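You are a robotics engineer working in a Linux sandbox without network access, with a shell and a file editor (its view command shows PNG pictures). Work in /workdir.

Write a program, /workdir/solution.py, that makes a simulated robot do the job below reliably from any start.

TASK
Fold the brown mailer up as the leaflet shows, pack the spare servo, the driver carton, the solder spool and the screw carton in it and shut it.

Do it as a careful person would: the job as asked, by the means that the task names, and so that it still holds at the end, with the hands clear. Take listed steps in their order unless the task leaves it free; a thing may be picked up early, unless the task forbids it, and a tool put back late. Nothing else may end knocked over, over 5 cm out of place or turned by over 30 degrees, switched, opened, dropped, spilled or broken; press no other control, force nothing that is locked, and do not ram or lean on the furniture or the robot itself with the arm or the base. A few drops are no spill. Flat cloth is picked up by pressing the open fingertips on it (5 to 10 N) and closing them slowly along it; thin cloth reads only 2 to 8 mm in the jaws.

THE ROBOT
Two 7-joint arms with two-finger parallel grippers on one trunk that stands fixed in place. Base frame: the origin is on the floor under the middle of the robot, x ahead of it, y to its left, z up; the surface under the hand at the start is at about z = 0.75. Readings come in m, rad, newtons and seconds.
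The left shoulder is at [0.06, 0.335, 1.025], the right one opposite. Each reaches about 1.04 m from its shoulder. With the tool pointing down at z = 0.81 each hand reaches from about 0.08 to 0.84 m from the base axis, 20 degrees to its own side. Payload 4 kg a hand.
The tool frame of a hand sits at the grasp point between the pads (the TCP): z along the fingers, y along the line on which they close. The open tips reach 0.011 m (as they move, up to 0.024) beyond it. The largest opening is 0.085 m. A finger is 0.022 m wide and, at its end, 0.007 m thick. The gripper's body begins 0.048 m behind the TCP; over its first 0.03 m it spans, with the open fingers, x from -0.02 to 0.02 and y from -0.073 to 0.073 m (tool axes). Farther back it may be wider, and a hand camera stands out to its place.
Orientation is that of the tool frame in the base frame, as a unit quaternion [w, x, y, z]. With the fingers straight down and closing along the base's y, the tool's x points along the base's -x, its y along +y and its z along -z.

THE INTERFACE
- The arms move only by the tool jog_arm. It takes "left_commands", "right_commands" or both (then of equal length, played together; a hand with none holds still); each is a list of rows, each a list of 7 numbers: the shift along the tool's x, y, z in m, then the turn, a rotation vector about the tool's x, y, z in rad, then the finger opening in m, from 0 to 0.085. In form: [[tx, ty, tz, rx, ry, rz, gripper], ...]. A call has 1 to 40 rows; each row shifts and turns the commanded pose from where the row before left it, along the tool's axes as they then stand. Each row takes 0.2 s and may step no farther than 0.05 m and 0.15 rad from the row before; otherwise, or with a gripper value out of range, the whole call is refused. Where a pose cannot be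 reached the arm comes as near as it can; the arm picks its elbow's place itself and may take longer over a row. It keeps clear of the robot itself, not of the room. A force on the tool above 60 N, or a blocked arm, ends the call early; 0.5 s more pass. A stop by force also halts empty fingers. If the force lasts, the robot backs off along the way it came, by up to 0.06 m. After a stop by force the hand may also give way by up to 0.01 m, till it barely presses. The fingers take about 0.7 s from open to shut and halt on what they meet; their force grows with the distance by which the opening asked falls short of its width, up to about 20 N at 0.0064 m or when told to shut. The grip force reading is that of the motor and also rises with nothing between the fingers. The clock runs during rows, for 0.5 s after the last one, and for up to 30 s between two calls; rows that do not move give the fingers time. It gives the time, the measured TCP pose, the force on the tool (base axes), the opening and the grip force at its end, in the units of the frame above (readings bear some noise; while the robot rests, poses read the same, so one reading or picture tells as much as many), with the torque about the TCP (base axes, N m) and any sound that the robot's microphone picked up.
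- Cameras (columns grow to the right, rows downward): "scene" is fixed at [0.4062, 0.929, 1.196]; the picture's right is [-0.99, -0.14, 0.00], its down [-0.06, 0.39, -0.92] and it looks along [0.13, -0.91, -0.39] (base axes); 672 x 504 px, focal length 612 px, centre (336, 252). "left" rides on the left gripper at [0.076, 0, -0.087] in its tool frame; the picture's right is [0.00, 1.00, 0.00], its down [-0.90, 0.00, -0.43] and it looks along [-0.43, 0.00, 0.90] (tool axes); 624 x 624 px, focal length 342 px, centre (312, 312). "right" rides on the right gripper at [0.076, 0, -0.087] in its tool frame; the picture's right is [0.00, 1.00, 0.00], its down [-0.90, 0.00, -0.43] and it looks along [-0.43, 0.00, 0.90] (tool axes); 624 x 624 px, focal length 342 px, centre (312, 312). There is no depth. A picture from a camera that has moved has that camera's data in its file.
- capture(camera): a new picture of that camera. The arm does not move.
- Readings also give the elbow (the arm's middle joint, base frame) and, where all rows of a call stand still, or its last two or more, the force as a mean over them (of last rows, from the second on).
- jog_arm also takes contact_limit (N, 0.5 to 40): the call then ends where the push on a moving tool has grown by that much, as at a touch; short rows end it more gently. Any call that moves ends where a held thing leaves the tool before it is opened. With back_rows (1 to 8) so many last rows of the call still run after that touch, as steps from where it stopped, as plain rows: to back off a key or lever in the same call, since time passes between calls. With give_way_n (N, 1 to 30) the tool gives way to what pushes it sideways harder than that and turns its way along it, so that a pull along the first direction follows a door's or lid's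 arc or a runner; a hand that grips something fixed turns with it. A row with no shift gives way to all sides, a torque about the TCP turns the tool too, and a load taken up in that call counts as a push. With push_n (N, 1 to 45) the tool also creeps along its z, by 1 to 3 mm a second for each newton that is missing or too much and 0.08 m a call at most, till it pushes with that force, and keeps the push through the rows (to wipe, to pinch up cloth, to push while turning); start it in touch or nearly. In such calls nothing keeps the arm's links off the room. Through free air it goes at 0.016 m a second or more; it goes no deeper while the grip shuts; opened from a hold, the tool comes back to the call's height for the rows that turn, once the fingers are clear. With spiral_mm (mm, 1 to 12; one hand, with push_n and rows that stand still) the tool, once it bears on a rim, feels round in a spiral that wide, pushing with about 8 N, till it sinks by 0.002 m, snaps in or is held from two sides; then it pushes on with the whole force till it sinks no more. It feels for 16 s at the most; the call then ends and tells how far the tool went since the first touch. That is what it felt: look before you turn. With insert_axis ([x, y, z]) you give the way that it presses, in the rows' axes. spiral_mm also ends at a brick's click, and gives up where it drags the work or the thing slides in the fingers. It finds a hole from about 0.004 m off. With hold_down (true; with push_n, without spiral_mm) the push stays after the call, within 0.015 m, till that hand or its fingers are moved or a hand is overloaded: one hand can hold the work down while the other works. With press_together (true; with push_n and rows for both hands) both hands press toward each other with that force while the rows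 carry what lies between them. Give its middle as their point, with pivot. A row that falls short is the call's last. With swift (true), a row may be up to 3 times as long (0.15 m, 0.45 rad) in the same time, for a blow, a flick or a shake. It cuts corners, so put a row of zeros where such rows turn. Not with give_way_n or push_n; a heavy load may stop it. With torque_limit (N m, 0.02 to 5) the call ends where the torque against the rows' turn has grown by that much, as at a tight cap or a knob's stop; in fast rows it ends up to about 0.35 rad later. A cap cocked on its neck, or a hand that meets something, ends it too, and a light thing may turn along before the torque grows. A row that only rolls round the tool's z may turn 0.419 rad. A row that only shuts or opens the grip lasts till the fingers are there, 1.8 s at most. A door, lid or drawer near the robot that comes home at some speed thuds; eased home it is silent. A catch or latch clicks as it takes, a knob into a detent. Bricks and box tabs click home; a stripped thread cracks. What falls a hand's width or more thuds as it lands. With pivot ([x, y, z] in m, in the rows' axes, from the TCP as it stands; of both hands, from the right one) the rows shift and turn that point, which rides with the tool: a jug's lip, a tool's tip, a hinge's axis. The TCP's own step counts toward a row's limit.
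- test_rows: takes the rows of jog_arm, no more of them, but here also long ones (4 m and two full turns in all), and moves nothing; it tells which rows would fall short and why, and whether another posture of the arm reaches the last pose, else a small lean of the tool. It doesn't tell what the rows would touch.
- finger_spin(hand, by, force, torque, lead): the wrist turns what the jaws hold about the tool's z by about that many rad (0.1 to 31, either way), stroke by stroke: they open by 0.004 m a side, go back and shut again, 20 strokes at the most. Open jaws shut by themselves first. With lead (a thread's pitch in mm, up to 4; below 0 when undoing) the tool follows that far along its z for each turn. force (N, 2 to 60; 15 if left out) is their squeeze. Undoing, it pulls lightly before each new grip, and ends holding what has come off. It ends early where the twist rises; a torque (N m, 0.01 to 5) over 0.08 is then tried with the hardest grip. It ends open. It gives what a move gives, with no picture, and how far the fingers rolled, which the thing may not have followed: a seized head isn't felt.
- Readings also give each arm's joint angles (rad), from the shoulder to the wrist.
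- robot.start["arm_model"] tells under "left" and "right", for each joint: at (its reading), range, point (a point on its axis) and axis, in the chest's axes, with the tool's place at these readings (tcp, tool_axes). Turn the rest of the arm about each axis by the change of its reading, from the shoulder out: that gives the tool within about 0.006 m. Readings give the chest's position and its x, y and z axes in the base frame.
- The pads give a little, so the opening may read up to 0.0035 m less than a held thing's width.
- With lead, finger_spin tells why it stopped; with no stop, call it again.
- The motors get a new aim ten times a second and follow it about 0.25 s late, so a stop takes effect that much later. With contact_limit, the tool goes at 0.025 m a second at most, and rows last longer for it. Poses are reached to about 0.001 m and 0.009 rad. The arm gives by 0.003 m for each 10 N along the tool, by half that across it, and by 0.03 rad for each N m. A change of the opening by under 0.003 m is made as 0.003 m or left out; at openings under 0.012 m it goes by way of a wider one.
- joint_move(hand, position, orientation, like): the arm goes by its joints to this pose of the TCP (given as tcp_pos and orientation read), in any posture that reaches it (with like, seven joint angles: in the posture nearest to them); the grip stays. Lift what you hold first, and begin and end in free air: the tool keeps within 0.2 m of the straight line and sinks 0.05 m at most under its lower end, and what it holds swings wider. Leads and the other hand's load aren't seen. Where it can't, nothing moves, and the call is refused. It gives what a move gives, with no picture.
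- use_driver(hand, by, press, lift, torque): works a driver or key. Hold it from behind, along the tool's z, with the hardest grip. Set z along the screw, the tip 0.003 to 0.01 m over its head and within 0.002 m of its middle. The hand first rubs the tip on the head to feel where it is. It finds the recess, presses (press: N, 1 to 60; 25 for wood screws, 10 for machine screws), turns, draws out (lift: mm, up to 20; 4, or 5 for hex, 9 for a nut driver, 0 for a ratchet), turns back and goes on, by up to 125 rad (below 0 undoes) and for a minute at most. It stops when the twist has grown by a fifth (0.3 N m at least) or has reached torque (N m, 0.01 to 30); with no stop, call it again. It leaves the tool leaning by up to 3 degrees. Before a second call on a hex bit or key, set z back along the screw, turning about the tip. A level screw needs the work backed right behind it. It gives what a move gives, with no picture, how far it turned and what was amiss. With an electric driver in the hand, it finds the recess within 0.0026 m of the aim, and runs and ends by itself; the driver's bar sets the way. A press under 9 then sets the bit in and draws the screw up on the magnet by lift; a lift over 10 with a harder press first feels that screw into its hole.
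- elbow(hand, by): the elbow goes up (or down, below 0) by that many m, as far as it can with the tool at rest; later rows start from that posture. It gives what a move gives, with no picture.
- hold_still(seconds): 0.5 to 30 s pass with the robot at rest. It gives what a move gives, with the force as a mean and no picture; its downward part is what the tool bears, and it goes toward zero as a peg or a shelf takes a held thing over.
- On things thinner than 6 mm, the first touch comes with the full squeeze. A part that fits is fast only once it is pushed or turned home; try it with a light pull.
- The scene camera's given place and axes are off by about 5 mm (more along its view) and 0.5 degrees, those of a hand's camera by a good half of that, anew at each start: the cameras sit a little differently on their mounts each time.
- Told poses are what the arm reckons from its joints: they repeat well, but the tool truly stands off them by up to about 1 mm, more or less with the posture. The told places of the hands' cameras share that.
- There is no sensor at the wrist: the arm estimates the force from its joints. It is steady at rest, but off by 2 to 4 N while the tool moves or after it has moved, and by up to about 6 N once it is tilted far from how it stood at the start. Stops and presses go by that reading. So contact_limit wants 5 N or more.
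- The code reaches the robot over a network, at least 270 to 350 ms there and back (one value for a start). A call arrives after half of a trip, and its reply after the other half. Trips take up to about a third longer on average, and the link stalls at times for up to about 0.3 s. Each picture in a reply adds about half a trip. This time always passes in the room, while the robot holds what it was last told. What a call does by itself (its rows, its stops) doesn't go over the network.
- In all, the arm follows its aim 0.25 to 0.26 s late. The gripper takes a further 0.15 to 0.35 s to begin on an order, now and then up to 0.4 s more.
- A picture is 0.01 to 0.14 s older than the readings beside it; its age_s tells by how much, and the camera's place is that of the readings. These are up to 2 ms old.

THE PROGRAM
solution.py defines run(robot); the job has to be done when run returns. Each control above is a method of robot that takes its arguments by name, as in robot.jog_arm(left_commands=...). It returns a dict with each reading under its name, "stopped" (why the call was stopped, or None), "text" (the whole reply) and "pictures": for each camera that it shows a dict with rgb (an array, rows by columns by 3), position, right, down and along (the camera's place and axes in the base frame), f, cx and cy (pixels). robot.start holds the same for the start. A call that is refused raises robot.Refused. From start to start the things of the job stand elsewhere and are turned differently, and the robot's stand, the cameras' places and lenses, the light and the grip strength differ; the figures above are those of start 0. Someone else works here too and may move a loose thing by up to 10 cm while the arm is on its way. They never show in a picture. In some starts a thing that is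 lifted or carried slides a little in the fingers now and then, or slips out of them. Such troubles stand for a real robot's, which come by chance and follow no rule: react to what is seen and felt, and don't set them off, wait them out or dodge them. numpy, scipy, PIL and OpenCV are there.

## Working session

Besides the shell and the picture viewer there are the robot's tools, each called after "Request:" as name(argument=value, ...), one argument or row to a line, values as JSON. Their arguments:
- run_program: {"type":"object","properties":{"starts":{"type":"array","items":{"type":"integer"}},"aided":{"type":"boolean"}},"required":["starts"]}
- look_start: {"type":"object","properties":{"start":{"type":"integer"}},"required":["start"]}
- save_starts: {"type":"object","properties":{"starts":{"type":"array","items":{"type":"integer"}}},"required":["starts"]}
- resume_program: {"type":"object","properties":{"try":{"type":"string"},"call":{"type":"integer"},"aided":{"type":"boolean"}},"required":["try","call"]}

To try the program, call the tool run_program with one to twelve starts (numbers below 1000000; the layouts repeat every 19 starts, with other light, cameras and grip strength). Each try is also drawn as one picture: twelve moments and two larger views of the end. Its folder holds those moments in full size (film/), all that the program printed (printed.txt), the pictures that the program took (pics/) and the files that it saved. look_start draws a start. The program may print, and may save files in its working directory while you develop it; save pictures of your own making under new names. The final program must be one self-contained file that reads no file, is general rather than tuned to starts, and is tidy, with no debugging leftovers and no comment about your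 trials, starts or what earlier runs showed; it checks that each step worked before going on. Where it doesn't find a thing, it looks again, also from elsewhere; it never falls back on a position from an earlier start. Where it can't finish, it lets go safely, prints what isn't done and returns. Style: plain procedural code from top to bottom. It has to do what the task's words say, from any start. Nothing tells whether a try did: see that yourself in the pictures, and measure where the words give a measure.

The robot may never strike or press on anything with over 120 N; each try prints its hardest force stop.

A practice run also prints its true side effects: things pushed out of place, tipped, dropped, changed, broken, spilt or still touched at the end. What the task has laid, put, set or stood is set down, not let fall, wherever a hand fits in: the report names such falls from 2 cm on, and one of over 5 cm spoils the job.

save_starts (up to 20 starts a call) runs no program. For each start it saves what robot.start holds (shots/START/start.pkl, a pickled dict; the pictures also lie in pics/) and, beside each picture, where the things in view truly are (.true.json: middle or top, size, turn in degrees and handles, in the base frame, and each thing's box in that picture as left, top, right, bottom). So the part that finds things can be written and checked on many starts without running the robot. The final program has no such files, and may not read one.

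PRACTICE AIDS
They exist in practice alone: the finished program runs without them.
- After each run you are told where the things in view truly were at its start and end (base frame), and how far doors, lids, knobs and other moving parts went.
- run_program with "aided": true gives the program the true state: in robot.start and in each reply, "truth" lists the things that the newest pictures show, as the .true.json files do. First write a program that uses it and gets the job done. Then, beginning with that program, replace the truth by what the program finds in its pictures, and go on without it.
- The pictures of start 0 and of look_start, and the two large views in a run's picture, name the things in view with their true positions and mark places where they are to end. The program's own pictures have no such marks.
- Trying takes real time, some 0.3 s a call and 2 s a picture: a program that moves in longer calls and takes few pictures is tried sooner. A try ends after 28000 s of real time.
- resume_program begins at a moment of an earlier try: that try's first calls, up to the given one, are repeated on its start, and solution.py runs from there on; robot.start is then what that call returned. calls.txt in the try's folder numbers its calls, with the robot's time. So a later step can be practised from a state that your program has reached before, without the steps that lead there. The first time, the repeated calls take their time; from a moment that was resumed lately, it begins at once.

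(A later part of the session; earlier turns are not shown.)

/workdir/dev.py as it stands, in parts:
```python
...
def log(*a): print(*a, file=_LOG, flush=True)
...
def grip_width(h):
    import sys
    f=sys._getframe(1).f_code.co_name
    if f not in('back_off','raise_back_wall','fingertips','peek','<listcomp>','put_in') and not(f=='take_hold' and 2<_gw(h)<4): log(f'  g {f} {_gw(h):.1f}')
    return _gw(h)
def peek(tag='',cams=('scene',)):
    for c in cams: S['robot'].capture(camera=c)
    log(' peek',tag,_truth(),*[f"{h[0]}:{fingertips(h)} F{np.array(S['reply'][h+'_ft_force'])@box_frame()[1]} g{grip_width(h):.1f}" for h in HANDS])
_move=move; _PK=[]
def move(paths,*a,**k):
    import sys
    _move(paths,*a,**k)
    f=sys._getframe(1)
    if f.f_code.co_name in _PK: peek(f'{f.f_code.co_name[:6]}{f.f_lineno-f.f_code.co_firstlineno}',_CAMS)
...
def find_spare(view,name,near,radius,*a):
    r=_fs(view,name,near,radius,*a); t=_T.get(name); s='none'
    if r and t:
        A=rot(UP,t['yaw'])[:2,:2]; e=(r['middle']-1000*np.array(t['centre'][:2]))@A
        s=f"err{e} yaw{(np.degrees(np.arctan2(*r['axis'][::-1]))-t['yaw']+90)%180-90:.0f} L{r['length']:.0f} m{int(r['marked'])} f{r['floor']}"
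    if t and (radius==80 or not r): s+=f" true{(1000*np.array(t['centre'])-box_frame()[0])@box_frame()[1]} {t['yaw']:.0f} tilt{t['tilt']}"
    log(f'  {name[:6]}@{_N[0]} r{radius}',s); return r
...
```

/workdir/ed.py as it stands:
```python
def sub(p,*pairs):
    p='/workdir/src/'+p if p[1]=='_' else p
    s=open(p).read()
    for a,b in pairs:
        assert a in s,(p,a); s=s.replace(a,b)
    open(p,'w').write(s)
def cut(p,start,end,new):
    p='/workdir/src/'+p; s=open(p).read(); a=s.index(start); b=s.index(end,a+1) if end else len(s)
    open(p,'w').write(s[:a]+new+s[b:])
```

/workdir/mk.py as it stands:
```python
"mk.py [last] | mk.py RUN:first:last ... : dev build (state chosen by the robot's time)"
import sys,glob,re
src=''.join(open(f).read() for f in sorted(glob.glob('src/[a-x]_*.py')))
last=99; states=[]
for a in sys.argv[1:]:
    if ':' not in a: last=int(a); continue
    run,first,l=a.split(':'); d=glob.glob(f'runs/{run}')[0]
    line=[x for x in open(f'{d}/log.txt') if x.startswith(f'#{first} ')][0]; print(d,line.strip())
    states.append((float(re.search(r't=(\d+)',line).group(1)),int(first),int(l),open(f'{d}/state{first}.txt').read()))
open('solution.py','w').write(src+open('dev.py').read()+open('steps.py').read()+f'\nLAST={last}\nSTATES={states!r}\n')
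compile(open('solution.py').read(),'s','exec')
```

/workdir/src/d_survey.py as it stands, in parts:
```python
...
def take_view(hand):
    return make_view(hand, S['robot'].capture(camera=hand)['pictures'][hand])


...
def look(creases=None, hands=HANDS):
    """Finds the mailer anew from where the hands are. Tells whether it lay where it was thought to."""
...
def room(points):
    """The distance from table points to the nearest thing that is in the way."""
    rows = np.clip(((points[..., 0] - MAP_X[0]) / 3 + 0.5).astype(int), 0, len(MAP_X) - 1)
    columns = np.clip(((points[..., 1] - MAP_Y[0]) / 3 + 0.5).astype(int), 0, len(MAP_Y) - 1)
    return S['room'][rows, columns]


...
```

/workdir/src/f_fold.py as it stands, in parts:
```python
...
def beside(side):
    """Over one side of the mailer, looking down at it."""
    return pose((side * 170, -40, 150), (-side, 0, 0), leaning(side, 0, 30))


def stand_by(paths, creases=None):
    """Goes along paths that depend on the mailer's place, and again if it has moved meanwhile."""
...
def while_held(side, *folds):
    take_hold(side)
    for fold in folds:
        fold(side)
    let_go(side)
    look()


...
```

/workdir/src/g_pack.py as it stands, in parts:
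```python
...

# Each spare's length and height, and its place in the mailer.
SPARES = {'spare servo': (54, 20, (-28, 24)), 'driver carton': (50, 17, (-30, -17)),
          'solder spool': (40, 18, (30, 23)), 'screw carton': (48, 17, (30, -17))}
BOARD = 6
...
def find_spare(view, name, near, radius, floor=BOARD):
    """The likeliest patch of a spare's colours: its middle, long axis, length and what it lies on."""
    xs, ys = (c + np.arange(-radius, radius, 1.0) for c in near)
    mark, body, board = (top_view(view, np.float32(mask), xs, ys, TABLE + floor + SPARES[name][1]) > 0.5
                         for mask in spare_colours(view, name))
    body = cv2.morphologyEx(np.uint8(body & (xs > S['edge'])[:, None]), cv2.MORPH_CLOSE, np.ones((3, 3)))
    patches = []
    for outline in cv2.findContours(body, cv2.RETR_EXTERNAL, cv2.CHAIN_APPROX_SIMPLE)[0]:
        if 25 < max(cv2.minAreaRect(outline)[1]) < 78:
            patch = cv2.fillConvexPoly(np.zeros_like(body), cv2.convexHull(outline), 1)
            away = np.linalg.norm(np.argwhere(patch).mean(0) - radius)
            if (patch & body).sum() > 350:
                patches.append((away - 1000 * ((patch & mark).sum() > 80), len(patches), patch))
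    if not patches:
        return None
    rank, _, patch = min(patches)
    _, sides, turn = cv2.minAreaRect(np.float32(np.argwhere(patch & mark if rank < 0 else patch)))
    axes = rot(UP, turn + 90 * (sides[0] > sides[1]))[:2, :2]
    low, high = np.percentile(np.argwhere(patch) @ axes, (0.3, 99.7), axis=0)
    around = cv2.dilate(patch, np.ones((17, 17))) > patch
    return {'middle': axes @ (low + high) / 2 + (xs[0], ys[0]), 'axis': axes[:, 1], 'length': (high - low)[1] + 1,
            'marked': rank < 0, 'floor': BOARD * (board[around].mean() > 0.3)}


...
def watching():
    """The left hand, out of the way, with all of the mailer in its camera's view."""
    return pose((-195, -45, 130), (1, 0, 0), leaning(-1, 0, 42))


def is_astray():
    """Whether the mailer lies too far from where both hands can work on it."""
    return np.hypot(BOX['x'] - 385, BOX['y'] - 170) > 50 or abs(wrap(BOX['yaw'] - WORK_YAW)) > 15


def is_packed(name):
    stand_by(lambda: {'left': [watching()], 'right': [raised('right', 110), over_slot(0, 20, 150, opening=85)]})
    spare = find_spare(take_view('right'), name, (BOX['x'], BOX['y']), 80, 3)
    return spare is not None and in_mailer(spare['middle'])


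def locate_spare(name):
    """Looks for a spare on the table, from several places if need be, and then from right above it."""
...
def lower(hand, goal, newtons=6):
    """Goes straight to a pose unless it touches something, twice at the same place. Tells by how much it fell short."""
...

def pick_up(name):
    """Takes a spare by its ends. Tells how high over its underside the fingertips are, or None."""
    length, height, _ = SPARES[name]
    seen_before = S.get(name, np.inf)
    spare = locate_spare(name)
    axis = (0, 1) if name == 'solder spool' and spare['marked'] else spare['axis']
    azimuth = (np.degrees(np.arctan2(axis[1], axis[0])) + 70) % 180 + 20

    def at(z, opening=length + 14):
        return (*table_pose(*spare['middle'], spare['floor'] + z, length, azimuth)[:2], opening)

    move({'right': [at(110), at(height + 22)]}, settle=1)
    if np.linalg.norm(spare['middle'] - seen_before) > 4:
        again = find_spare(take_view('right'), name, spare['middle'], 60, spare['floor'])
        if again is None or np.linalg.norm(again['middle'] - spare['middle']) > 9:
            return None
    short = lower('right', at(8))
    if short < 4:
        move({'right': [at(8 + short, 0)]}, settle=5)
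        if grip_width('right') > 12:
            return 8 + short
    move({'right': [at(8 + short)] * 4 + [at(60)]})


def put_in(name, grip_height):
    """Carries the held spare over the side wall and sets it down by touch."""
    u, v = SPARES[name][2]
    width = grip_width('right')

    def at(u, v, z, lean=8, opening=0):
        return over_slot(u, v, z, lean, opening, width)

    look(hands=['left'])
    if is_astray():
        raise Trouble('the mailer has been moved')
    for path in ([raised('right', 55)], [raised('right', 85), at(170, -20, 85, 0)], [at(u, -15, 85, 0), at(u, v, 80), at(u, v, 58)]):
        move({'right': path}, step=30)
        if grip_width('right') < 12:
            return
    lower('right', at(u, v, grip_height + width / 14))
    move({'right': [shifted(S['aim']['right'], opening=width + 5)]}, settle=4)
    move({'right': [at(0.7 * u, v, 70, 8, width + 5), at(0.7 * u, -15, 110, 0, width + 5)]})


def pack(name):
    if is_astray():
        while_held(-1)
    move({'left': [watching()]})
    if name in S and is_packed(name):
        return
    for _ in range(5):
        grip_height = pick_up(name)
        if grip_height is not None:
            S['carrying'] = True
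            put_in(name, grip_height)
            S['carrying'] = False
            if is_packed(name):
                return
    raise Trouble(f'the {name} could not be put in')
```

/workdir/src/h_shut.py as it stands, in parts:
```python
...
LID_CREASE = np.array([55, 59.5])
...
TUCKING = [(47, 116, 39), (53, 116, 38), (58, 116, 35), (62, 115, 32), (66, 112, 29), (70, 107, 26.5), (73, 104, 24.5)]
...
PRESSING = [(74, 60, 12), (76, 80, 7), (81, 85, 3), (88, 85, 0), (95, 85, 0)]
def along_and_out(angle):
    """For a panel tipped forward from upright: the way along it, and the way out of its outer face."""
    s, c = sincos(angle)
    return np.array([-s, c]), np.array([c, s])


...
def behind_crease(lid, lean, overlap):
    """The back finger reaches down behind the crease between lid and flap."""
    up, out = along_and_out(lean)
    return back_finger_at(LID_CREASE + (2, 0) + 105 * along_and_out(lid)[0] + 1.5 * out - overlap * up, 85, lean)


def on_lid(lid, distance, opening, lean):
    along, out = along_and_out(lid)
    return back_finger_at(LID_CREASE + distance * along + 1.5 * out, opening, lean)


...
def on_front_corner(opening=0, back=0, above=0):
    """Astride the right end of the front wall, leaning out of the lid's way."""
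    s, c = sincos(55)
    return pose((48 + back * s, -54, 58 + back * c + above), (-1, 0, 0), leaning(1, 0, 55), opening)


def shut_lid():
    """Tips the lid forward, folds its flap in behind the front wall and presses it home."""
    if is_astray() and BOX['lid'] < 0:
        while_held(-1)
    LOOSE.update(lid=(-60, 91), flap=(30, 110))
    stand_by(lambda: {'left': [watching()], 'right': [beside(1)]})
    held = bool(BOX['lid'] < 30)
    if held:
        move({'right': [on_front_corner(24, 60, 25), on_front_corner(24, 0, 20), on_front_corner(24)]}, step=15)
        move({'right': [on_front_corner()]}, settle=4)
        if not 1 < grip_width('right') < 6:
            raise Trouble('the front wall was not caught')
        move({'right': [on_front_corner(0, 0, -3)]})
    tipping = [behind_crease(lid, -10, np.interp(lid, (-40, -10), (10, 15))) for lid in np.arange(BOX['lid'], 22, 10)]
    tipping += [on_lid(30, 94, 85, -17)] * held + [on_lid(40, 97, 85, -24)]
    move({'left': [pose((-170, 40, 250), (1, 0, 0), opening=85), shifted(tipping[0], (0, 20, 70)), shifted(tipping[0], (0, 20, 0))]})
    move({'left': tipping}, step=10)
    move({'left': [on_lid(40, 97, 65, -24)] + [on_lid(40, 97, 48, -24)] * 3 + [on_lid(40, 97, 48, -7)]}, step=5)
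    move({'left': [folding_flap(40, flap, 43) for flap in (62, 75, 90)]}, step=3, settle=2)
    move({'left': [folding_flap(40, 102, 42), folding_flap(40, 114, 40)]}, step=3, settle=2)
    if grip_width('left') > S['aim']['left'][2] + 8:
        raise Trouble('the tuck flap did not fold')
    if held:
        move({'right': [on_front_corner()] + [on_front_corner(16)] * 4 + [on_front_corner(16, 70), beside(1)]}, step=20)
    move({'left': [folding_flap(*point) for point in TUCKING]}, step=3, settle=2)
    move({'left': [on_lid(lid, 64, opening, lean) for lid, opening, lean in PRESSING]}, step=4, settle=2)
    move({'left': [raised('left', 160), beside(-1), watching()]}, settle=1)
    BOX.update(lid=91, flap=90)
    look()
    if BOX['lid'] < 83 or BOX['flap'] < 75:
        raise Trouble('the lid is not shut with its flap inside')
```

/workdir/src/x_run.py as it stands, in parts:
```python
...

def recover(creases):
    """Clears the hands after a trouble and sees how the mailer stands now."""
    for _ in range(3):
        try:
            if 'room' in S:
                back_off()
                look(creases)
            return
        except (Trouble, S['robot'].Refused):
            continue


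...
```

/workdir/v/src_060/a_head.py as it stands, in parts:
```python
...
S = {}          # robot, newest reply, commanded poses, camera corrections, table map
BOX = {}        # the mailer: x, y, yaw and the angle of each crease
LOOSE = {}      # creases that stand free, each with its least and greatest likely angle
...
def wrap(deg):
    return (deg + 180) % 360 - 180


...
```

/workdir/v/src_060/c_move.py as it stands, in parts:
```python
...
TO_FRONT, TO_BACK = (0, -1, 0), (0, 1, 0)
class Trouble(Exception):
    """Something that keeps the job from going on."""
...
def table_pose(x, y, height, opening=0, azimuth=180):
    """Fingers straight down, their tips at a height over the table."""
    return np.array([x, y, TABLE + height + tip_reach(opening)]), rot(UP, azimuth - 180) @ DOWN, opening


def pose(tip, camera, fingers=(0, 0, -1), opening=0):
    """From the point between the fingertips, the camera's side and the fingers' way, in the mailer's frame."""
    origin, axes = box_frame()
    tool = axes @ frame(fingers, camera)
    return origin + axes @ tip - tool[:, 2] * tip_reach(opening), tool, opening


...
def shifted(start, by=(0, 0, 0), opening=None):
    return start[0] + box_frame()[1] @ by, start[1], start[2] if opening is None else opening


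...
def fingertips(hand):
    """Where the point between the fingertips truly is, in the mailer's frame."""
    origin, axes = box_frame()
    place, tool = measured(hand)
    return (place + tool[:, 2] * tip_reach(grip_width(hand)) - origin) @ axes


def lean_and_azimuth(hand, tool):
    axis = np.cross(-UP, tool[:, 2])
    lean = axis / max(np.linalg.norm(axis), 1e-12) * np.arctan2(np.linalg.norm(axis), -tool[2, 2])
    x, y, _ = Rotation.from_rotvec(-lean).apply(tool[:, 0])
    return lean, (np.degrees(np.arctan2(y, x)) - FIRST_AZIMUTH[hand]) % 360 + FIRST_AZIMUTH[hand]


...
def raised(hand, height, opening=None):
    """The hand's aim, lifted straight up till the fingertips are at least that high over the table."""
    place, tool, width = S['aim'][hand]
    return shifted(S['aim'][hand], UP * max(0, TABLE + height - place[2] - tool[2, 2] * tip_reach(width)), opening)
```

```bash
cd /workdir && sed -n '/^#7 /,/^#8 /p' runs/065_start11/log.txt | cut -c1-200; grep -h "g fold_wing" runs/06*/log.txt | awk '{printf "%s ",$3}'; echo; grep -h "spare @" runs/060_start5/log.txt; cat src/e_place.py
```

```text
#7 lock the right side wall and fold the right wing call 173 t=452
 look@176 q0.86 (376,172,-89) BW~89 LID~1 LOW~89 FW~91 err -0.2,0.3,0.5 | LBE=90
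 look@181 q0.88 (376,319,-90) BW~89 LID~1 LOW~89 err -0.2,1.3,0.0 | 
   lift183 right -0.31>-0.28 dt2.9 Fz 16>16 0>1
   lift185 right -0.32>-0.32 dt1.2 Fz 2>5 0>0
   lift187 right -0.32>-0.22 dt4.2 Fz 2>2 0>-0
  g roll_side 9.2
 look@197 q0.94 (375,319,-89) BW~89 LID~2 LOW~89 ROW~89 err -0.1,-1.0,0.7 | RFE=90 RIW=102 ROW=90
  g fold_wing 46.1
 look@206 q0.92 (375,316,-90) BW~85 LID~-2 LOW~85 ROW~89 RLW~58 err 0.2,-0.5,-0.1 | BW=83 LIW=100 LWT=79
  g fold_wing 49.6
   !!213 stopped in row 10 (right hand): LTT
 look@216 q0.93 (376,316,-91) BW~84 LID~-3 LOW~89 ROW~89 RLW~56 err 0.6,-0.2,0.4 | 
TROUBLE 216 <run_path>.Trouble: a lid wing does not stay folded
 peek trouble err 0.6,-0.2,0.4 | RBE=90 RLW=63 RWT=78 l:[-16.4 -53.    8.5] F[ 5.1 -0.2 19.8] g3.2 r:[170.9 -40.1 150.2] F[ 0.8  1.3 -0.9] g0.0
 look@225 q0.88 (377,317,-91) BW~83 LID~-2 LOW~89 ROW~88 RLW~61 err -0.4,-0.2,0.2 | 
#7 lock the right side wall and fold the right wing call 225 t=586
 look@229 q0.96 (377,317,-91) BW~84 LID~-2 LOW~88 ROW~90 FW~90 err 0.3,0.1,0.5 | 
 look@234 q0.98 (377,316,-90) BW~85 LID~-3 LOW~88 ROW~89 err 0.3,-0.8,-0.1 | RIW=100
  g fold_wing 7.1
 look@243 q0.96 (377,315,-90) BW~85 LID~-2 LOW~88 ROW~89 RLW~95 err 0.7,-0.0,0.4 | 
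 look@247 q0.98 (378,316,-90) BW~83 LID~-1 LOW~88 ROW~87 err -1.3,0.1,0.2 | RLW=98
#8 fold the left wing and the tuck flap call 247 t=636
7.2 7.7 7.3 7.3 7.6 7.1 7.2 7.2 7.1 7.5 7.1 7.7 7.6 7.2 7.6 7.2 8.0 7.7 7.2 7.5 7.3 7.3 6.9 7.5 7.3 7.5 7.6 7.2 9.3 7.0 7.2 7.7 46.1 49.6 7.1 6.9 8.1 7.5 9.6 9.3 7.3 7.5 7.6 7.3 8.5 7.1 6.8 7.7 
  spare @237 r330 err[ 0.3 -4.5] yaw-3 L46 m1 f6
  spare @240 r150 err[-1.  -0.4] yaw-3 L50 m1 f6
  spare @242 r60 err[-1.2 -3.9] yaw-3 L51 m1 f6
  spare @255 r80 err[-1.1 -0.7] yaw-2 L50 m1 f0 true[-27.5  23.6  13. ] -88 tilt0

# ---------------------------------------------------------------- sliding the blank into place

WORK_YAW = -90
# Opposite corners between an ear and a side wall, for the left and the right fingertips.
CAGES = [((su * 130, sv * 55), (-su * 130, -sv * 55)) for su in (-1, 1) for sv in (-1, 1)]
FLAT_OUTLINE = np.vstack([along_outline(panel[3], 14)[0] for name, panel in PANELS.items() if name != 'base'])


def turned_flat(points, yaw):
    return np.asarray(points, float) @ rot(UP, yaw)[:2, :2].T


def best_station(needed, wish, least_x):
    """The place nearest the wished one where the needed points (mailer's frame) have room."""
    places = np.stack(np.meshgrid(np.arange(least_x, 480, 4.0), np.arange(130, 320, 4.0)), -1).reshape(-1, 2)
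    lack = np.maximum(0, 6 - room(places[:, None] + turned_flat(needed, WORK_YAW))).max(1)
    return places[np.argmin(20 * lack + np.linalg.norm(places - wish, axis=1))]


def in_corner(corner, yaw, gap):
    """From the blank's middle to shut, upright fingertips that stand a gap off both edges of a corner."""
    normals = turned_flat(np.diag(np.sign(corner)), yaw)
    return turned_flat(corner, yaw) + (np.abs(normals) @ (11, 7) + gap) @ normals


def cage_margin(cage, yaw, places):
    """By how much both hands have table, room and reach when the blank lies at these places."""
    offsets = [in_corner(corner, yaw, 4) for corner in cage]
    margin = offsets[0][1] - offsets[1][1]
    for hand, offset in zip(HANDS, offsets):
        tip = places + offset
        out = np.linalg.norm(tip - SHOULDERS[hand], axis=-1)
        for limit in (tip[..., 0] - S['edge'] - 8, room(tip) - 12, room(tip + (22, 0)) - 12, out - 230, 730 - out):
            margin = np.minimum(margin, limit)
    return margin


def plan_slides(station):
    """The cheapest way to the station from each state (cage, yaw, x, y) of a grid."""
    axes = (np.arange(-180, 180, 5), station[0] + np.arange(-120, 230, 12), station[1] + np.arange(-300, 230, 12))
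    places = np.stack(np.meshgrid(*axes[1:], indexing='ij'), -1)
    cost, allowed = [], []
    for yaw in axes[0]:
        outline = places[:, :, None] + turned_flat(FLAT_OUTLINE, yaw)
        clear, overhang = room(outline).min(2), np.maximum(0, S['edge'] - outline[..., 0].min(2))
        borne = places[..., 0] + turned_flat((0, 45), yaw)[0] > S['edge'] + 45
        cost.append(1 + (np.maximum(0, 20 - clear) / 4) ** 2 + overhang / 60)
        allowed.append([(cage_margin(cage, yaw, places) > 6) & borne & (clear > -20) for cage in CAGES])
    allowed = np.swapaxes(allowed, 0, 1)
    allowed[:, :, -1] = allowed[:, :, :, -1] = False
    cost = np.broadcast_to(cost, allowed.shape).ravel()
    nodes, links = np.arange(allowed.size).reshape(allowed.shape), []
    steps = [(0, a - 1, b - 1, c - 1) for a, b, c in np.ndindex(3, 3, 3)][14:] + [(k, 0, 0, 0) for k in (1, 2)]
    for step in steps:
        both = allowed & np.roll(allowed, step, (0, 1, 2, 3))
        a, b = nodes[both], np.roll(nodes, step, (0, 1, 2, 3))[both]
        length = np.linalg.norm(np.multiply(step[1:], (16, 12, 12)))
        links.append((a, b, length * (cost[a] + cost[b]) / 2 + 400 * bool(step[0])))
    a, b, weight = map(np.concatenate, zip(*links))
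    goals = nodes[:, (WORK_YAW + 180) // 5, 10, 25]
    distance, following, _ = dijkstra(csr_matrix((weight, (a, b)), (nodes.size,) * 2), directed=False,
                                      indices=goals, return_predecessors=True, min_only=True)
    return axes, distance.reshape(nodes.shape), following


def next_slide(plan):
    """The cage and the path (yaw, x, y) of the first slide from where the blank lies."""
    axes, distance, following = plan
    here = np.array([BOX['yaw'], BOX['x'], BOX['y']])
    away = np.sqrt((3 * wrap(axes[0] - here[0]))[:, None, None] ** 2
                   + (axes[1] - here[1])[:, None] ** 2 + (axes[2] - here[2]) ** 2)
    margins = np.array([cage_margin(cage, here[0], here[1:]) for cage in CAGES]).reshape(-1, 1, 1, 1)
    total = np.where((away < 30) & (margins > -4), distance + 25 * away + 300 * np.maximum(0, -margins), np.inf)
    if not np.isfinite(total.min()):
        raise Trouble('there is no free way to slide the blank')
    node, path = total.argmin(), [here]
    cage = np.unravel_index(node, total.shape)[0]
    while node >= 0 and np.unravel_index(node, total.shape)[0] == cage:
        path.append([axis[i] for axis, i in zip(axes, np.unravel_index(node, total.shape)[1:])])
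        node = following[node]
    path = np.array(path)
    path[:, 0] = np.unwrap(path[:, 0], period=360)
    path[1:-1] = (path[:-2] + path[1:-1] + path[2:]) / 3
    return CAGES[cage], path


def caged(cage, path, gap, heights):
    return {hand: [table_pose(*(state[1:] + in_corner(corner, state[0], gap)), height)
                   for state in path for height in heights] for hand, corner in zip(HANDS, cage)}


def place_blank():
    """Slides the blank, held between two fingertips, to where there is room to fold it.

    The fingertips bear lightly on the table, or they would ride up on the card.
    """
    fingers = [(u, v) for u in (-15, 15) for v in (300, -140)]
    station = best_station(np.vstack([1.03 * FLAT_OUTLINE, fingers]), (370, 150), S['edge'] + 130)
    plan = plan_slides(station)
    for n in range(12):
        off = np.array([BOX['x'] - station[0], BOX['y'] - station[1], wrap(BOX['yaw'] - WORK_YAW)])
        if (np.abs(off) < np.array([5, 10, 4]) * (1 + n / 3)).all():
            return
        cage, path = next_slide(plan)
        move(caged(cage, path[:1], 7, (130, 50)), settle=1)
        if look():
            path[0] = path[0, 0] + wrap(BOX['yaw'] - path[0, 0]), BOX['x'], BOX['y']
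            move(caged(cage, path[:1], 7, (10,)), step=20)
            move(caged(cage, path[:1], 7, (-2, -2)), step=6)
            move(caged(cage, path[:1], 0, (-2,)), step=4)
            move(caged(cage, path, 0, (-2,)), step=22, settle=1)
            BOX.update(zip(('yaw', 'x', 'y'), path[-1]))
            move(caged(cage, path[-1:], 7, (-2, -2, 20)), step=10)
        move({hand: [raised(hand, 130)] + path for hand, path in overhead().items()}, settle=1)
        look()
    raise Trouble('the blank could not be slid into place')
```

```bash
cd /workdir && cp -r src v/src_065 && cat ed.py && cat > e.py <<'E'
from ed import *
sub('g_pack.py',
("""# Each spare's length and height, and its place in the mailer.
SPARES = {'spare servo': (54, 20, (-28, 24)), 'driver carton': (50, 17, (-30, -17)),
          'solder spool': (40, 18, (30, 23)), 'screw carton': (48, 17, (30, -17))}""",
"""# Each spare's size along u and v as it is to lie in the mailer, its height and its place there.
# The places leave room for the fingers, and for the lid's wings and flap to come down.
SPARES = {'spare servo': ((54, 36), 20, (-28, 24)), 'driver carton': ((50, 36), 17, (-29, -17)),
          'solder spool': ((40, 40), 18, (34, 28.5)), 'screw carton': ((32, 48), 17, (32, -20))}"""),
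("its middle, long axis, length and what it lies on","its middle, its long axis and what it lies on"),
("""'axis': axes[:, 1], 'length': (high - low)[1] + 1,
""","""'axis': axes[:, 1],
"""))
cut('g_pack.py','def pick_up(name):','def put_in(','''def pick_up(name):
    """Takes a spare as it is to lie in the mailer or, where something is in the fingers' way, across.

    Tells how high over its underside the fingertips are and whether it is held across, or None.
    """
    sizes, height, _ = SPARES[name]
    seen_before = S.get(name, np.inf)
    spare = locate_spare(name)
    axis = (0, 1) if name == 'solder spool' and spare['marked'] else spare['axis']

    def at(z, opening=None):
        place, tool, _ = table_pose(*spare['middle'], spare['floor'] + z, width, azimuth)
        return place, tool, width + 14 if opening is None else opening

    for across, width in enumerate(sizes):
        azimuth = (np.degrees(np.arctan2(axis[1], axis[0])) + 70 + 90 * (across + (sizes[0] < sizes[1]))) % 180 + 20
        move({'right': [at(60 if across else 110), at(height + 22)]}, settle=1)
        if not across and np.linalg.norm(spare['middle'] - seen_before) > 4:
            again = find_spare(take_view('right'), name, spare['middle'], 60, spare['floor'])
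            if again is None or np.linalg.norm(again['middle'] - spare['middle']) > 9:
                return None
        short = lower('right', at(8))
        if short < 4:
            move({'right': [at(8 + short, 0)]}, settle=5)
            if grip_width('right') > 12:
                return 8 + short, across
            move({'right': [at(8 + short)] * 4 + [at(60)]})
            return None
        move({'right': [at(60)]})
    raise Trouble(f'the fingers find no room beside the {name}')


def set_aside(name, grip_height):
    """Sets the held spare down on the nearest bare part of the table, to be taken again from there."""
    spots = np.stack(np.meshgrid(np.arange(S['edge'] + 80, 560, 10), np.arange(-320, 1, 10)), -1).reshape(-1, 2)
    S[name] = spots[np.argmin(np.linalg.norm(spots - S[name], axis=1) - 20 * np.minimum(room(spots), 50))]
    width, azimuth = grip_width('right'), lean_and_azimuth('right', S['aim']['right'][1])[1]

    def at(z, opening=0):
        return (*table_pose(*S[name], z, width, azimuth)[:2], opening)

    move({'right': [raised('right', 60), at(60), at(40)]}, step=30)
    lower('right', at(grip_height - 1))
    move({'right': [shifted(S['aim']['right'], opening=width + 12)] * 5 + [at(60, width + 12)]})


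''')
cut('g_pack.py','    for _ in range(5):\n        grip_height','    raise Trouble(f\'the {name} could not','''    for _ in range(5):
        grip = pick_up(name)
        if grip is not None:
            grip_height, across = grip
            S['carrying'] = True
            (set_aside if across else put_in)(name, grip_height)
            S['carrying'] = False
            if not across and is_packed(name):
                return
''')
sub('x_run.py',("""            recover(creases)
        for side""","""            recover(creases)
            if troubles == 2 and step is pack and steps[1][2] is pack:
                steps[:2] = steps[1::-1]
        for side"""))
cut('h_shut.py','def shut_lid():','    move({\'left\': [pose((-170, 40, 250)','''def swing_lid_back():
    """Where the flap has come to lie outside, takes the lid back by the flap's edge for a new try."""
    def at_edge(lid, ahead=0, above=0):
        v, z = LID_CREASE + 105 * along_and_out(lid)[0] + 52 * along_and_out(lid + BOX['flap'])[0]
        return pose((-20, v - 11 - ahead, z - 20 + above), TO_FRONT)

    move({'left': [beside(-1), pose((-150, -100, 200), TO_FRONT), at_edge(BOX['lid'], 15, 60), at_edge(BOX['lid'], 15)]})
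    move({'left': [at_edge(lid) for lid in np.arange(BOX['lid'], -75, -8)]}, step=10, settle=10)
    move({'left': [at_edge(lid) for lid in (-60, -45, -30)] + [at_edge(-15, 30), pose((-170, 20, 230), TO_FRONT), beside(-1), watching()]},
         settle=1)
    BOX['lid'] = -25
    look(hands=['left'])


def shut_lid():
    """Tips the lid forward, folds its flap in behind the front wall and presses it home."""
    if is_astray() and BOX['lid'] < 0:
        while_held(-1)
    LOOSE.update(lid=(-60, 91), flap=(30, 110))
    stand_by(lambda: {'left': [watching()], 'right': [beside(1)]})
    if BOX['lid'] < 65:
        tuck_flap()
    move({'left': [raised('left', 160), on_lid(40, 97, 85, 0)]} if False else {'left': [S['aim']['left']]})
''')
E
sed -n '/^def shut_lid/,$p' src/h_shut.py >/dev/null
```

```text
def sub(p,*pairs):
    p='/workdir/src/'+p if p[1]=='_' else p
    s=open(p).read()
    for a,b in pairs:
        assert a in s,(p,a); s=s.replace(a,b)
    open(p,'w').write(s)
def cut(p,start,end,new):
    p='/workdir/src/'+p; s=open(p).read(); a=s.index(start); b=s.index(end,a+1) if end else len(s)
    open(p,'w').write(s[:a]+new+s[b:])
```

```bash
cd /workdir && python3 - <<'E'
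s=open('e.py').read(); s=s[:s.index("cut('h_shut.py'")]; open('e.py','w').write(s)
E
python3 e.py && cat > e.py <<'E'
from ed import *
cut('h_shut.py','def shut_lid():',None,'''def swing_lid_back():
    """Takes a lid that stands forward back by the edge of its flap, for a new try."""
    def at_edge(lid, ahead=0, above=0):
        v, z = LID_CREASE + 105 * along_and_out(lid)[0] + 52 * along_and_out(lid + BOX['flap'])[0]
        return pose((-20, v - 11 - ahead, z - 20 + above), TO_FRONT)

    move({'left': [pose((-170, -90, 200), (1, 0, 0)), at_edge(BOX['lid'], 15, 70), at_edge(BOX['lid'], 15)]})
    move({'left': [at_edge(lid) for lid in np.arange(BOX['lid'], -80, -8)]}, step=10, settle=10)
    move({'left': [at_edge(lid) for lid in (-65, -50, -35, -20)]
          + [at_edge(0, 20), pose((-170, 20, 230), (1, 0, 0)), watching()]}, settle=1)
    BOX['lid'] = -25
    look(hands=['left'])
    if BOX['lid'] > 15:
        raise Trouble('the lid does not come back')


def tuck_flap():
    """Tips the lid forward and folds its flap in behind the front wall, which the right hand holds meanwhile."""
    move({'right': [on_front_corner(24, 60, 25), on_front_corner(24, 0, 20), on_front_corner(24)]}, step=15)
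    move({'right': [on_front_corner()]}, settle=4)
    if not 1 < grip_width('right') < 6:
        raise Trouble('the front wall was not caught')
    move({'right': [on_front_corner(0, 0, -3)]})
    if BOX['lid'] > 15:
        swing_lid_back()
    tipping = [behind_crease(lid, -10, np.interp(lid, (-40, -10), (10, 15))) for lid in np.arange(BOX['lid'], 22, 10)]
    move({'left': [pose((-170, 40, 250), (1, 0, 0), opening=85), shifted(tipping[0], (0, 20, 70)), shifted(tipping[0], (0, 20, 0))]})
    move({'left': tipping + [on_lid(30, 94, 85, -17), on_lid(40, 97, 85, -24)]}, step=10)
    move({'left': [on_lid(40, 97, 65, -24)] + [on_lid(40, 97, 48, -24)] * 3 + [on_lid(40, 97, 48, -7)]}, step=5)
    move({'left': [folding_flap(40, flap, 43) for flap in (62, 75, 90)]}, step=3, settle=2)
    move({'left': [folding_flap(40, 102, 42), folding_flap(40, 114, 40)]}, step=3, settle=2)
    if grip_width('left') > S['aim']['left'][2] + 8:
        raise Trouble('the tuck flap did not fold')
    move({'right': [on_front_corner()] + [on_front_corner(16)] * 4 + [on_front_corner(16, 70), beside(1)]}, step=20)
    move({'left': [folding_flap(*point) for point in TUCKING]}, step=3, settle=2)


def shut_lid():
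    """Tucks the flap in, presses the lid home and sees that it stays there."""
    if is_astray() and BOX['lid'] < 0:
        while_held(-1)
    LOOSE.update(lid=(-60, 91), flap=(30, 110))
    stand_by(lambda: {'left': [watching()], 'right': [beside(1)]})
    pressing = [on_lid(lid, 64, opening, lean) for lid, opening, lean in PRESSING]
    if BOX['lid'] < 65:
        tuck_flap()
    else:
        move({'left': [shifted(pressing[1], (0, 0, 70))]})
    move({'left': pressing}, step=4, settle=2)
    level = fingertips('left')[2] < 61
    move({'left': [raised('left', 160), beside(-1), watching()]}, settle=1)
    BOX.update(lid=91, flap=90)
    look()
    if not level or BOX['lid'] < 83 or BOX['flap'] < 75:
        raise Trouble('the lid is not shut with its flap inside')
''')
sub('h_shut.py',("""    pressing = [on_lid(lid, 64, opening, lean) for lid, opening, lean in PRESSING]
""",""),("shifted(pressing[1], (0, 0, 70))","shifted(on_lid(76, 64, 80, 7), (0, 0, 70))"),
("move({'left': pressing}, step=4, settle=2)","move({'left': [on_lid(lid, 64, opening, lean) for lid, opening, lean in PRESSING]}, step=4, settle=2)"))
sub('dev.py',(" L{r['length']:.0f}",""))
E
python3 e.py; cat > steps.py <<'E'
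AFTER=''; MAXREC=4
_ff=folding_flap
def folding_flap(lid,flap,r):
    if S.get('spoil') and lid>45 and not S.get('spoilt'): return _ff(lid,80,40)
    return _ff(lid,flap,r)
_sv=survey
def survey():
    _sv(); y=BOX['yaw']; S['spoil']=any(abs(wrap(y-a))<3 for a in(-132,4,61))
    S['block']={-132:['spare servo'],4:['driver carton','solder spool'],61:['screw carton'],-27:['spare servo','driver carton']}.get(min((-132,4,61,-27,*[y+3.5]),key=lambda a:abs(wrap(a-y))),[])
_pu=pick_up
def pick_up(name):
    S['fake']=name in S['block']
    if S['fake']: S['block'].remove(name)
    return _pu(name)
_lo2=lower
def lower(h,*a):
    if S.pop('fake',False): log('  fake block'); return 9
    return _lo2(h,*a)
def move(paths,*a,**k):
    import sys
    f=sys._getframe(1); n=f.f_code.co_name; _move(paths,*a,**k); ln=f.f_lineno-f.f_code.co_firstlineno
    if n=='shut_lid' and ln==10: peek('pressed'); S['spoilt']=True
    if n=='swing_lid_back': peek(f'swing{ln}')
    if n=='fold_wing' and ln==13: peek('wing')
E
python3 mk.py; sed -n '/^def shut_lid/,+11p' src/h_shut.py | tail -2;  sed -n '/^def fold_wing/,+13p' src/f_fold.py | tail -1
```

```text
    move({'left': [on_lid(lid, 64, opening, lean) for lid, opening, lean in PRESSING]}, step=4, settle=2)
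    level = fingertips('left')[2] < 61
        move(path(46, (125, -7)), settle=4)
```

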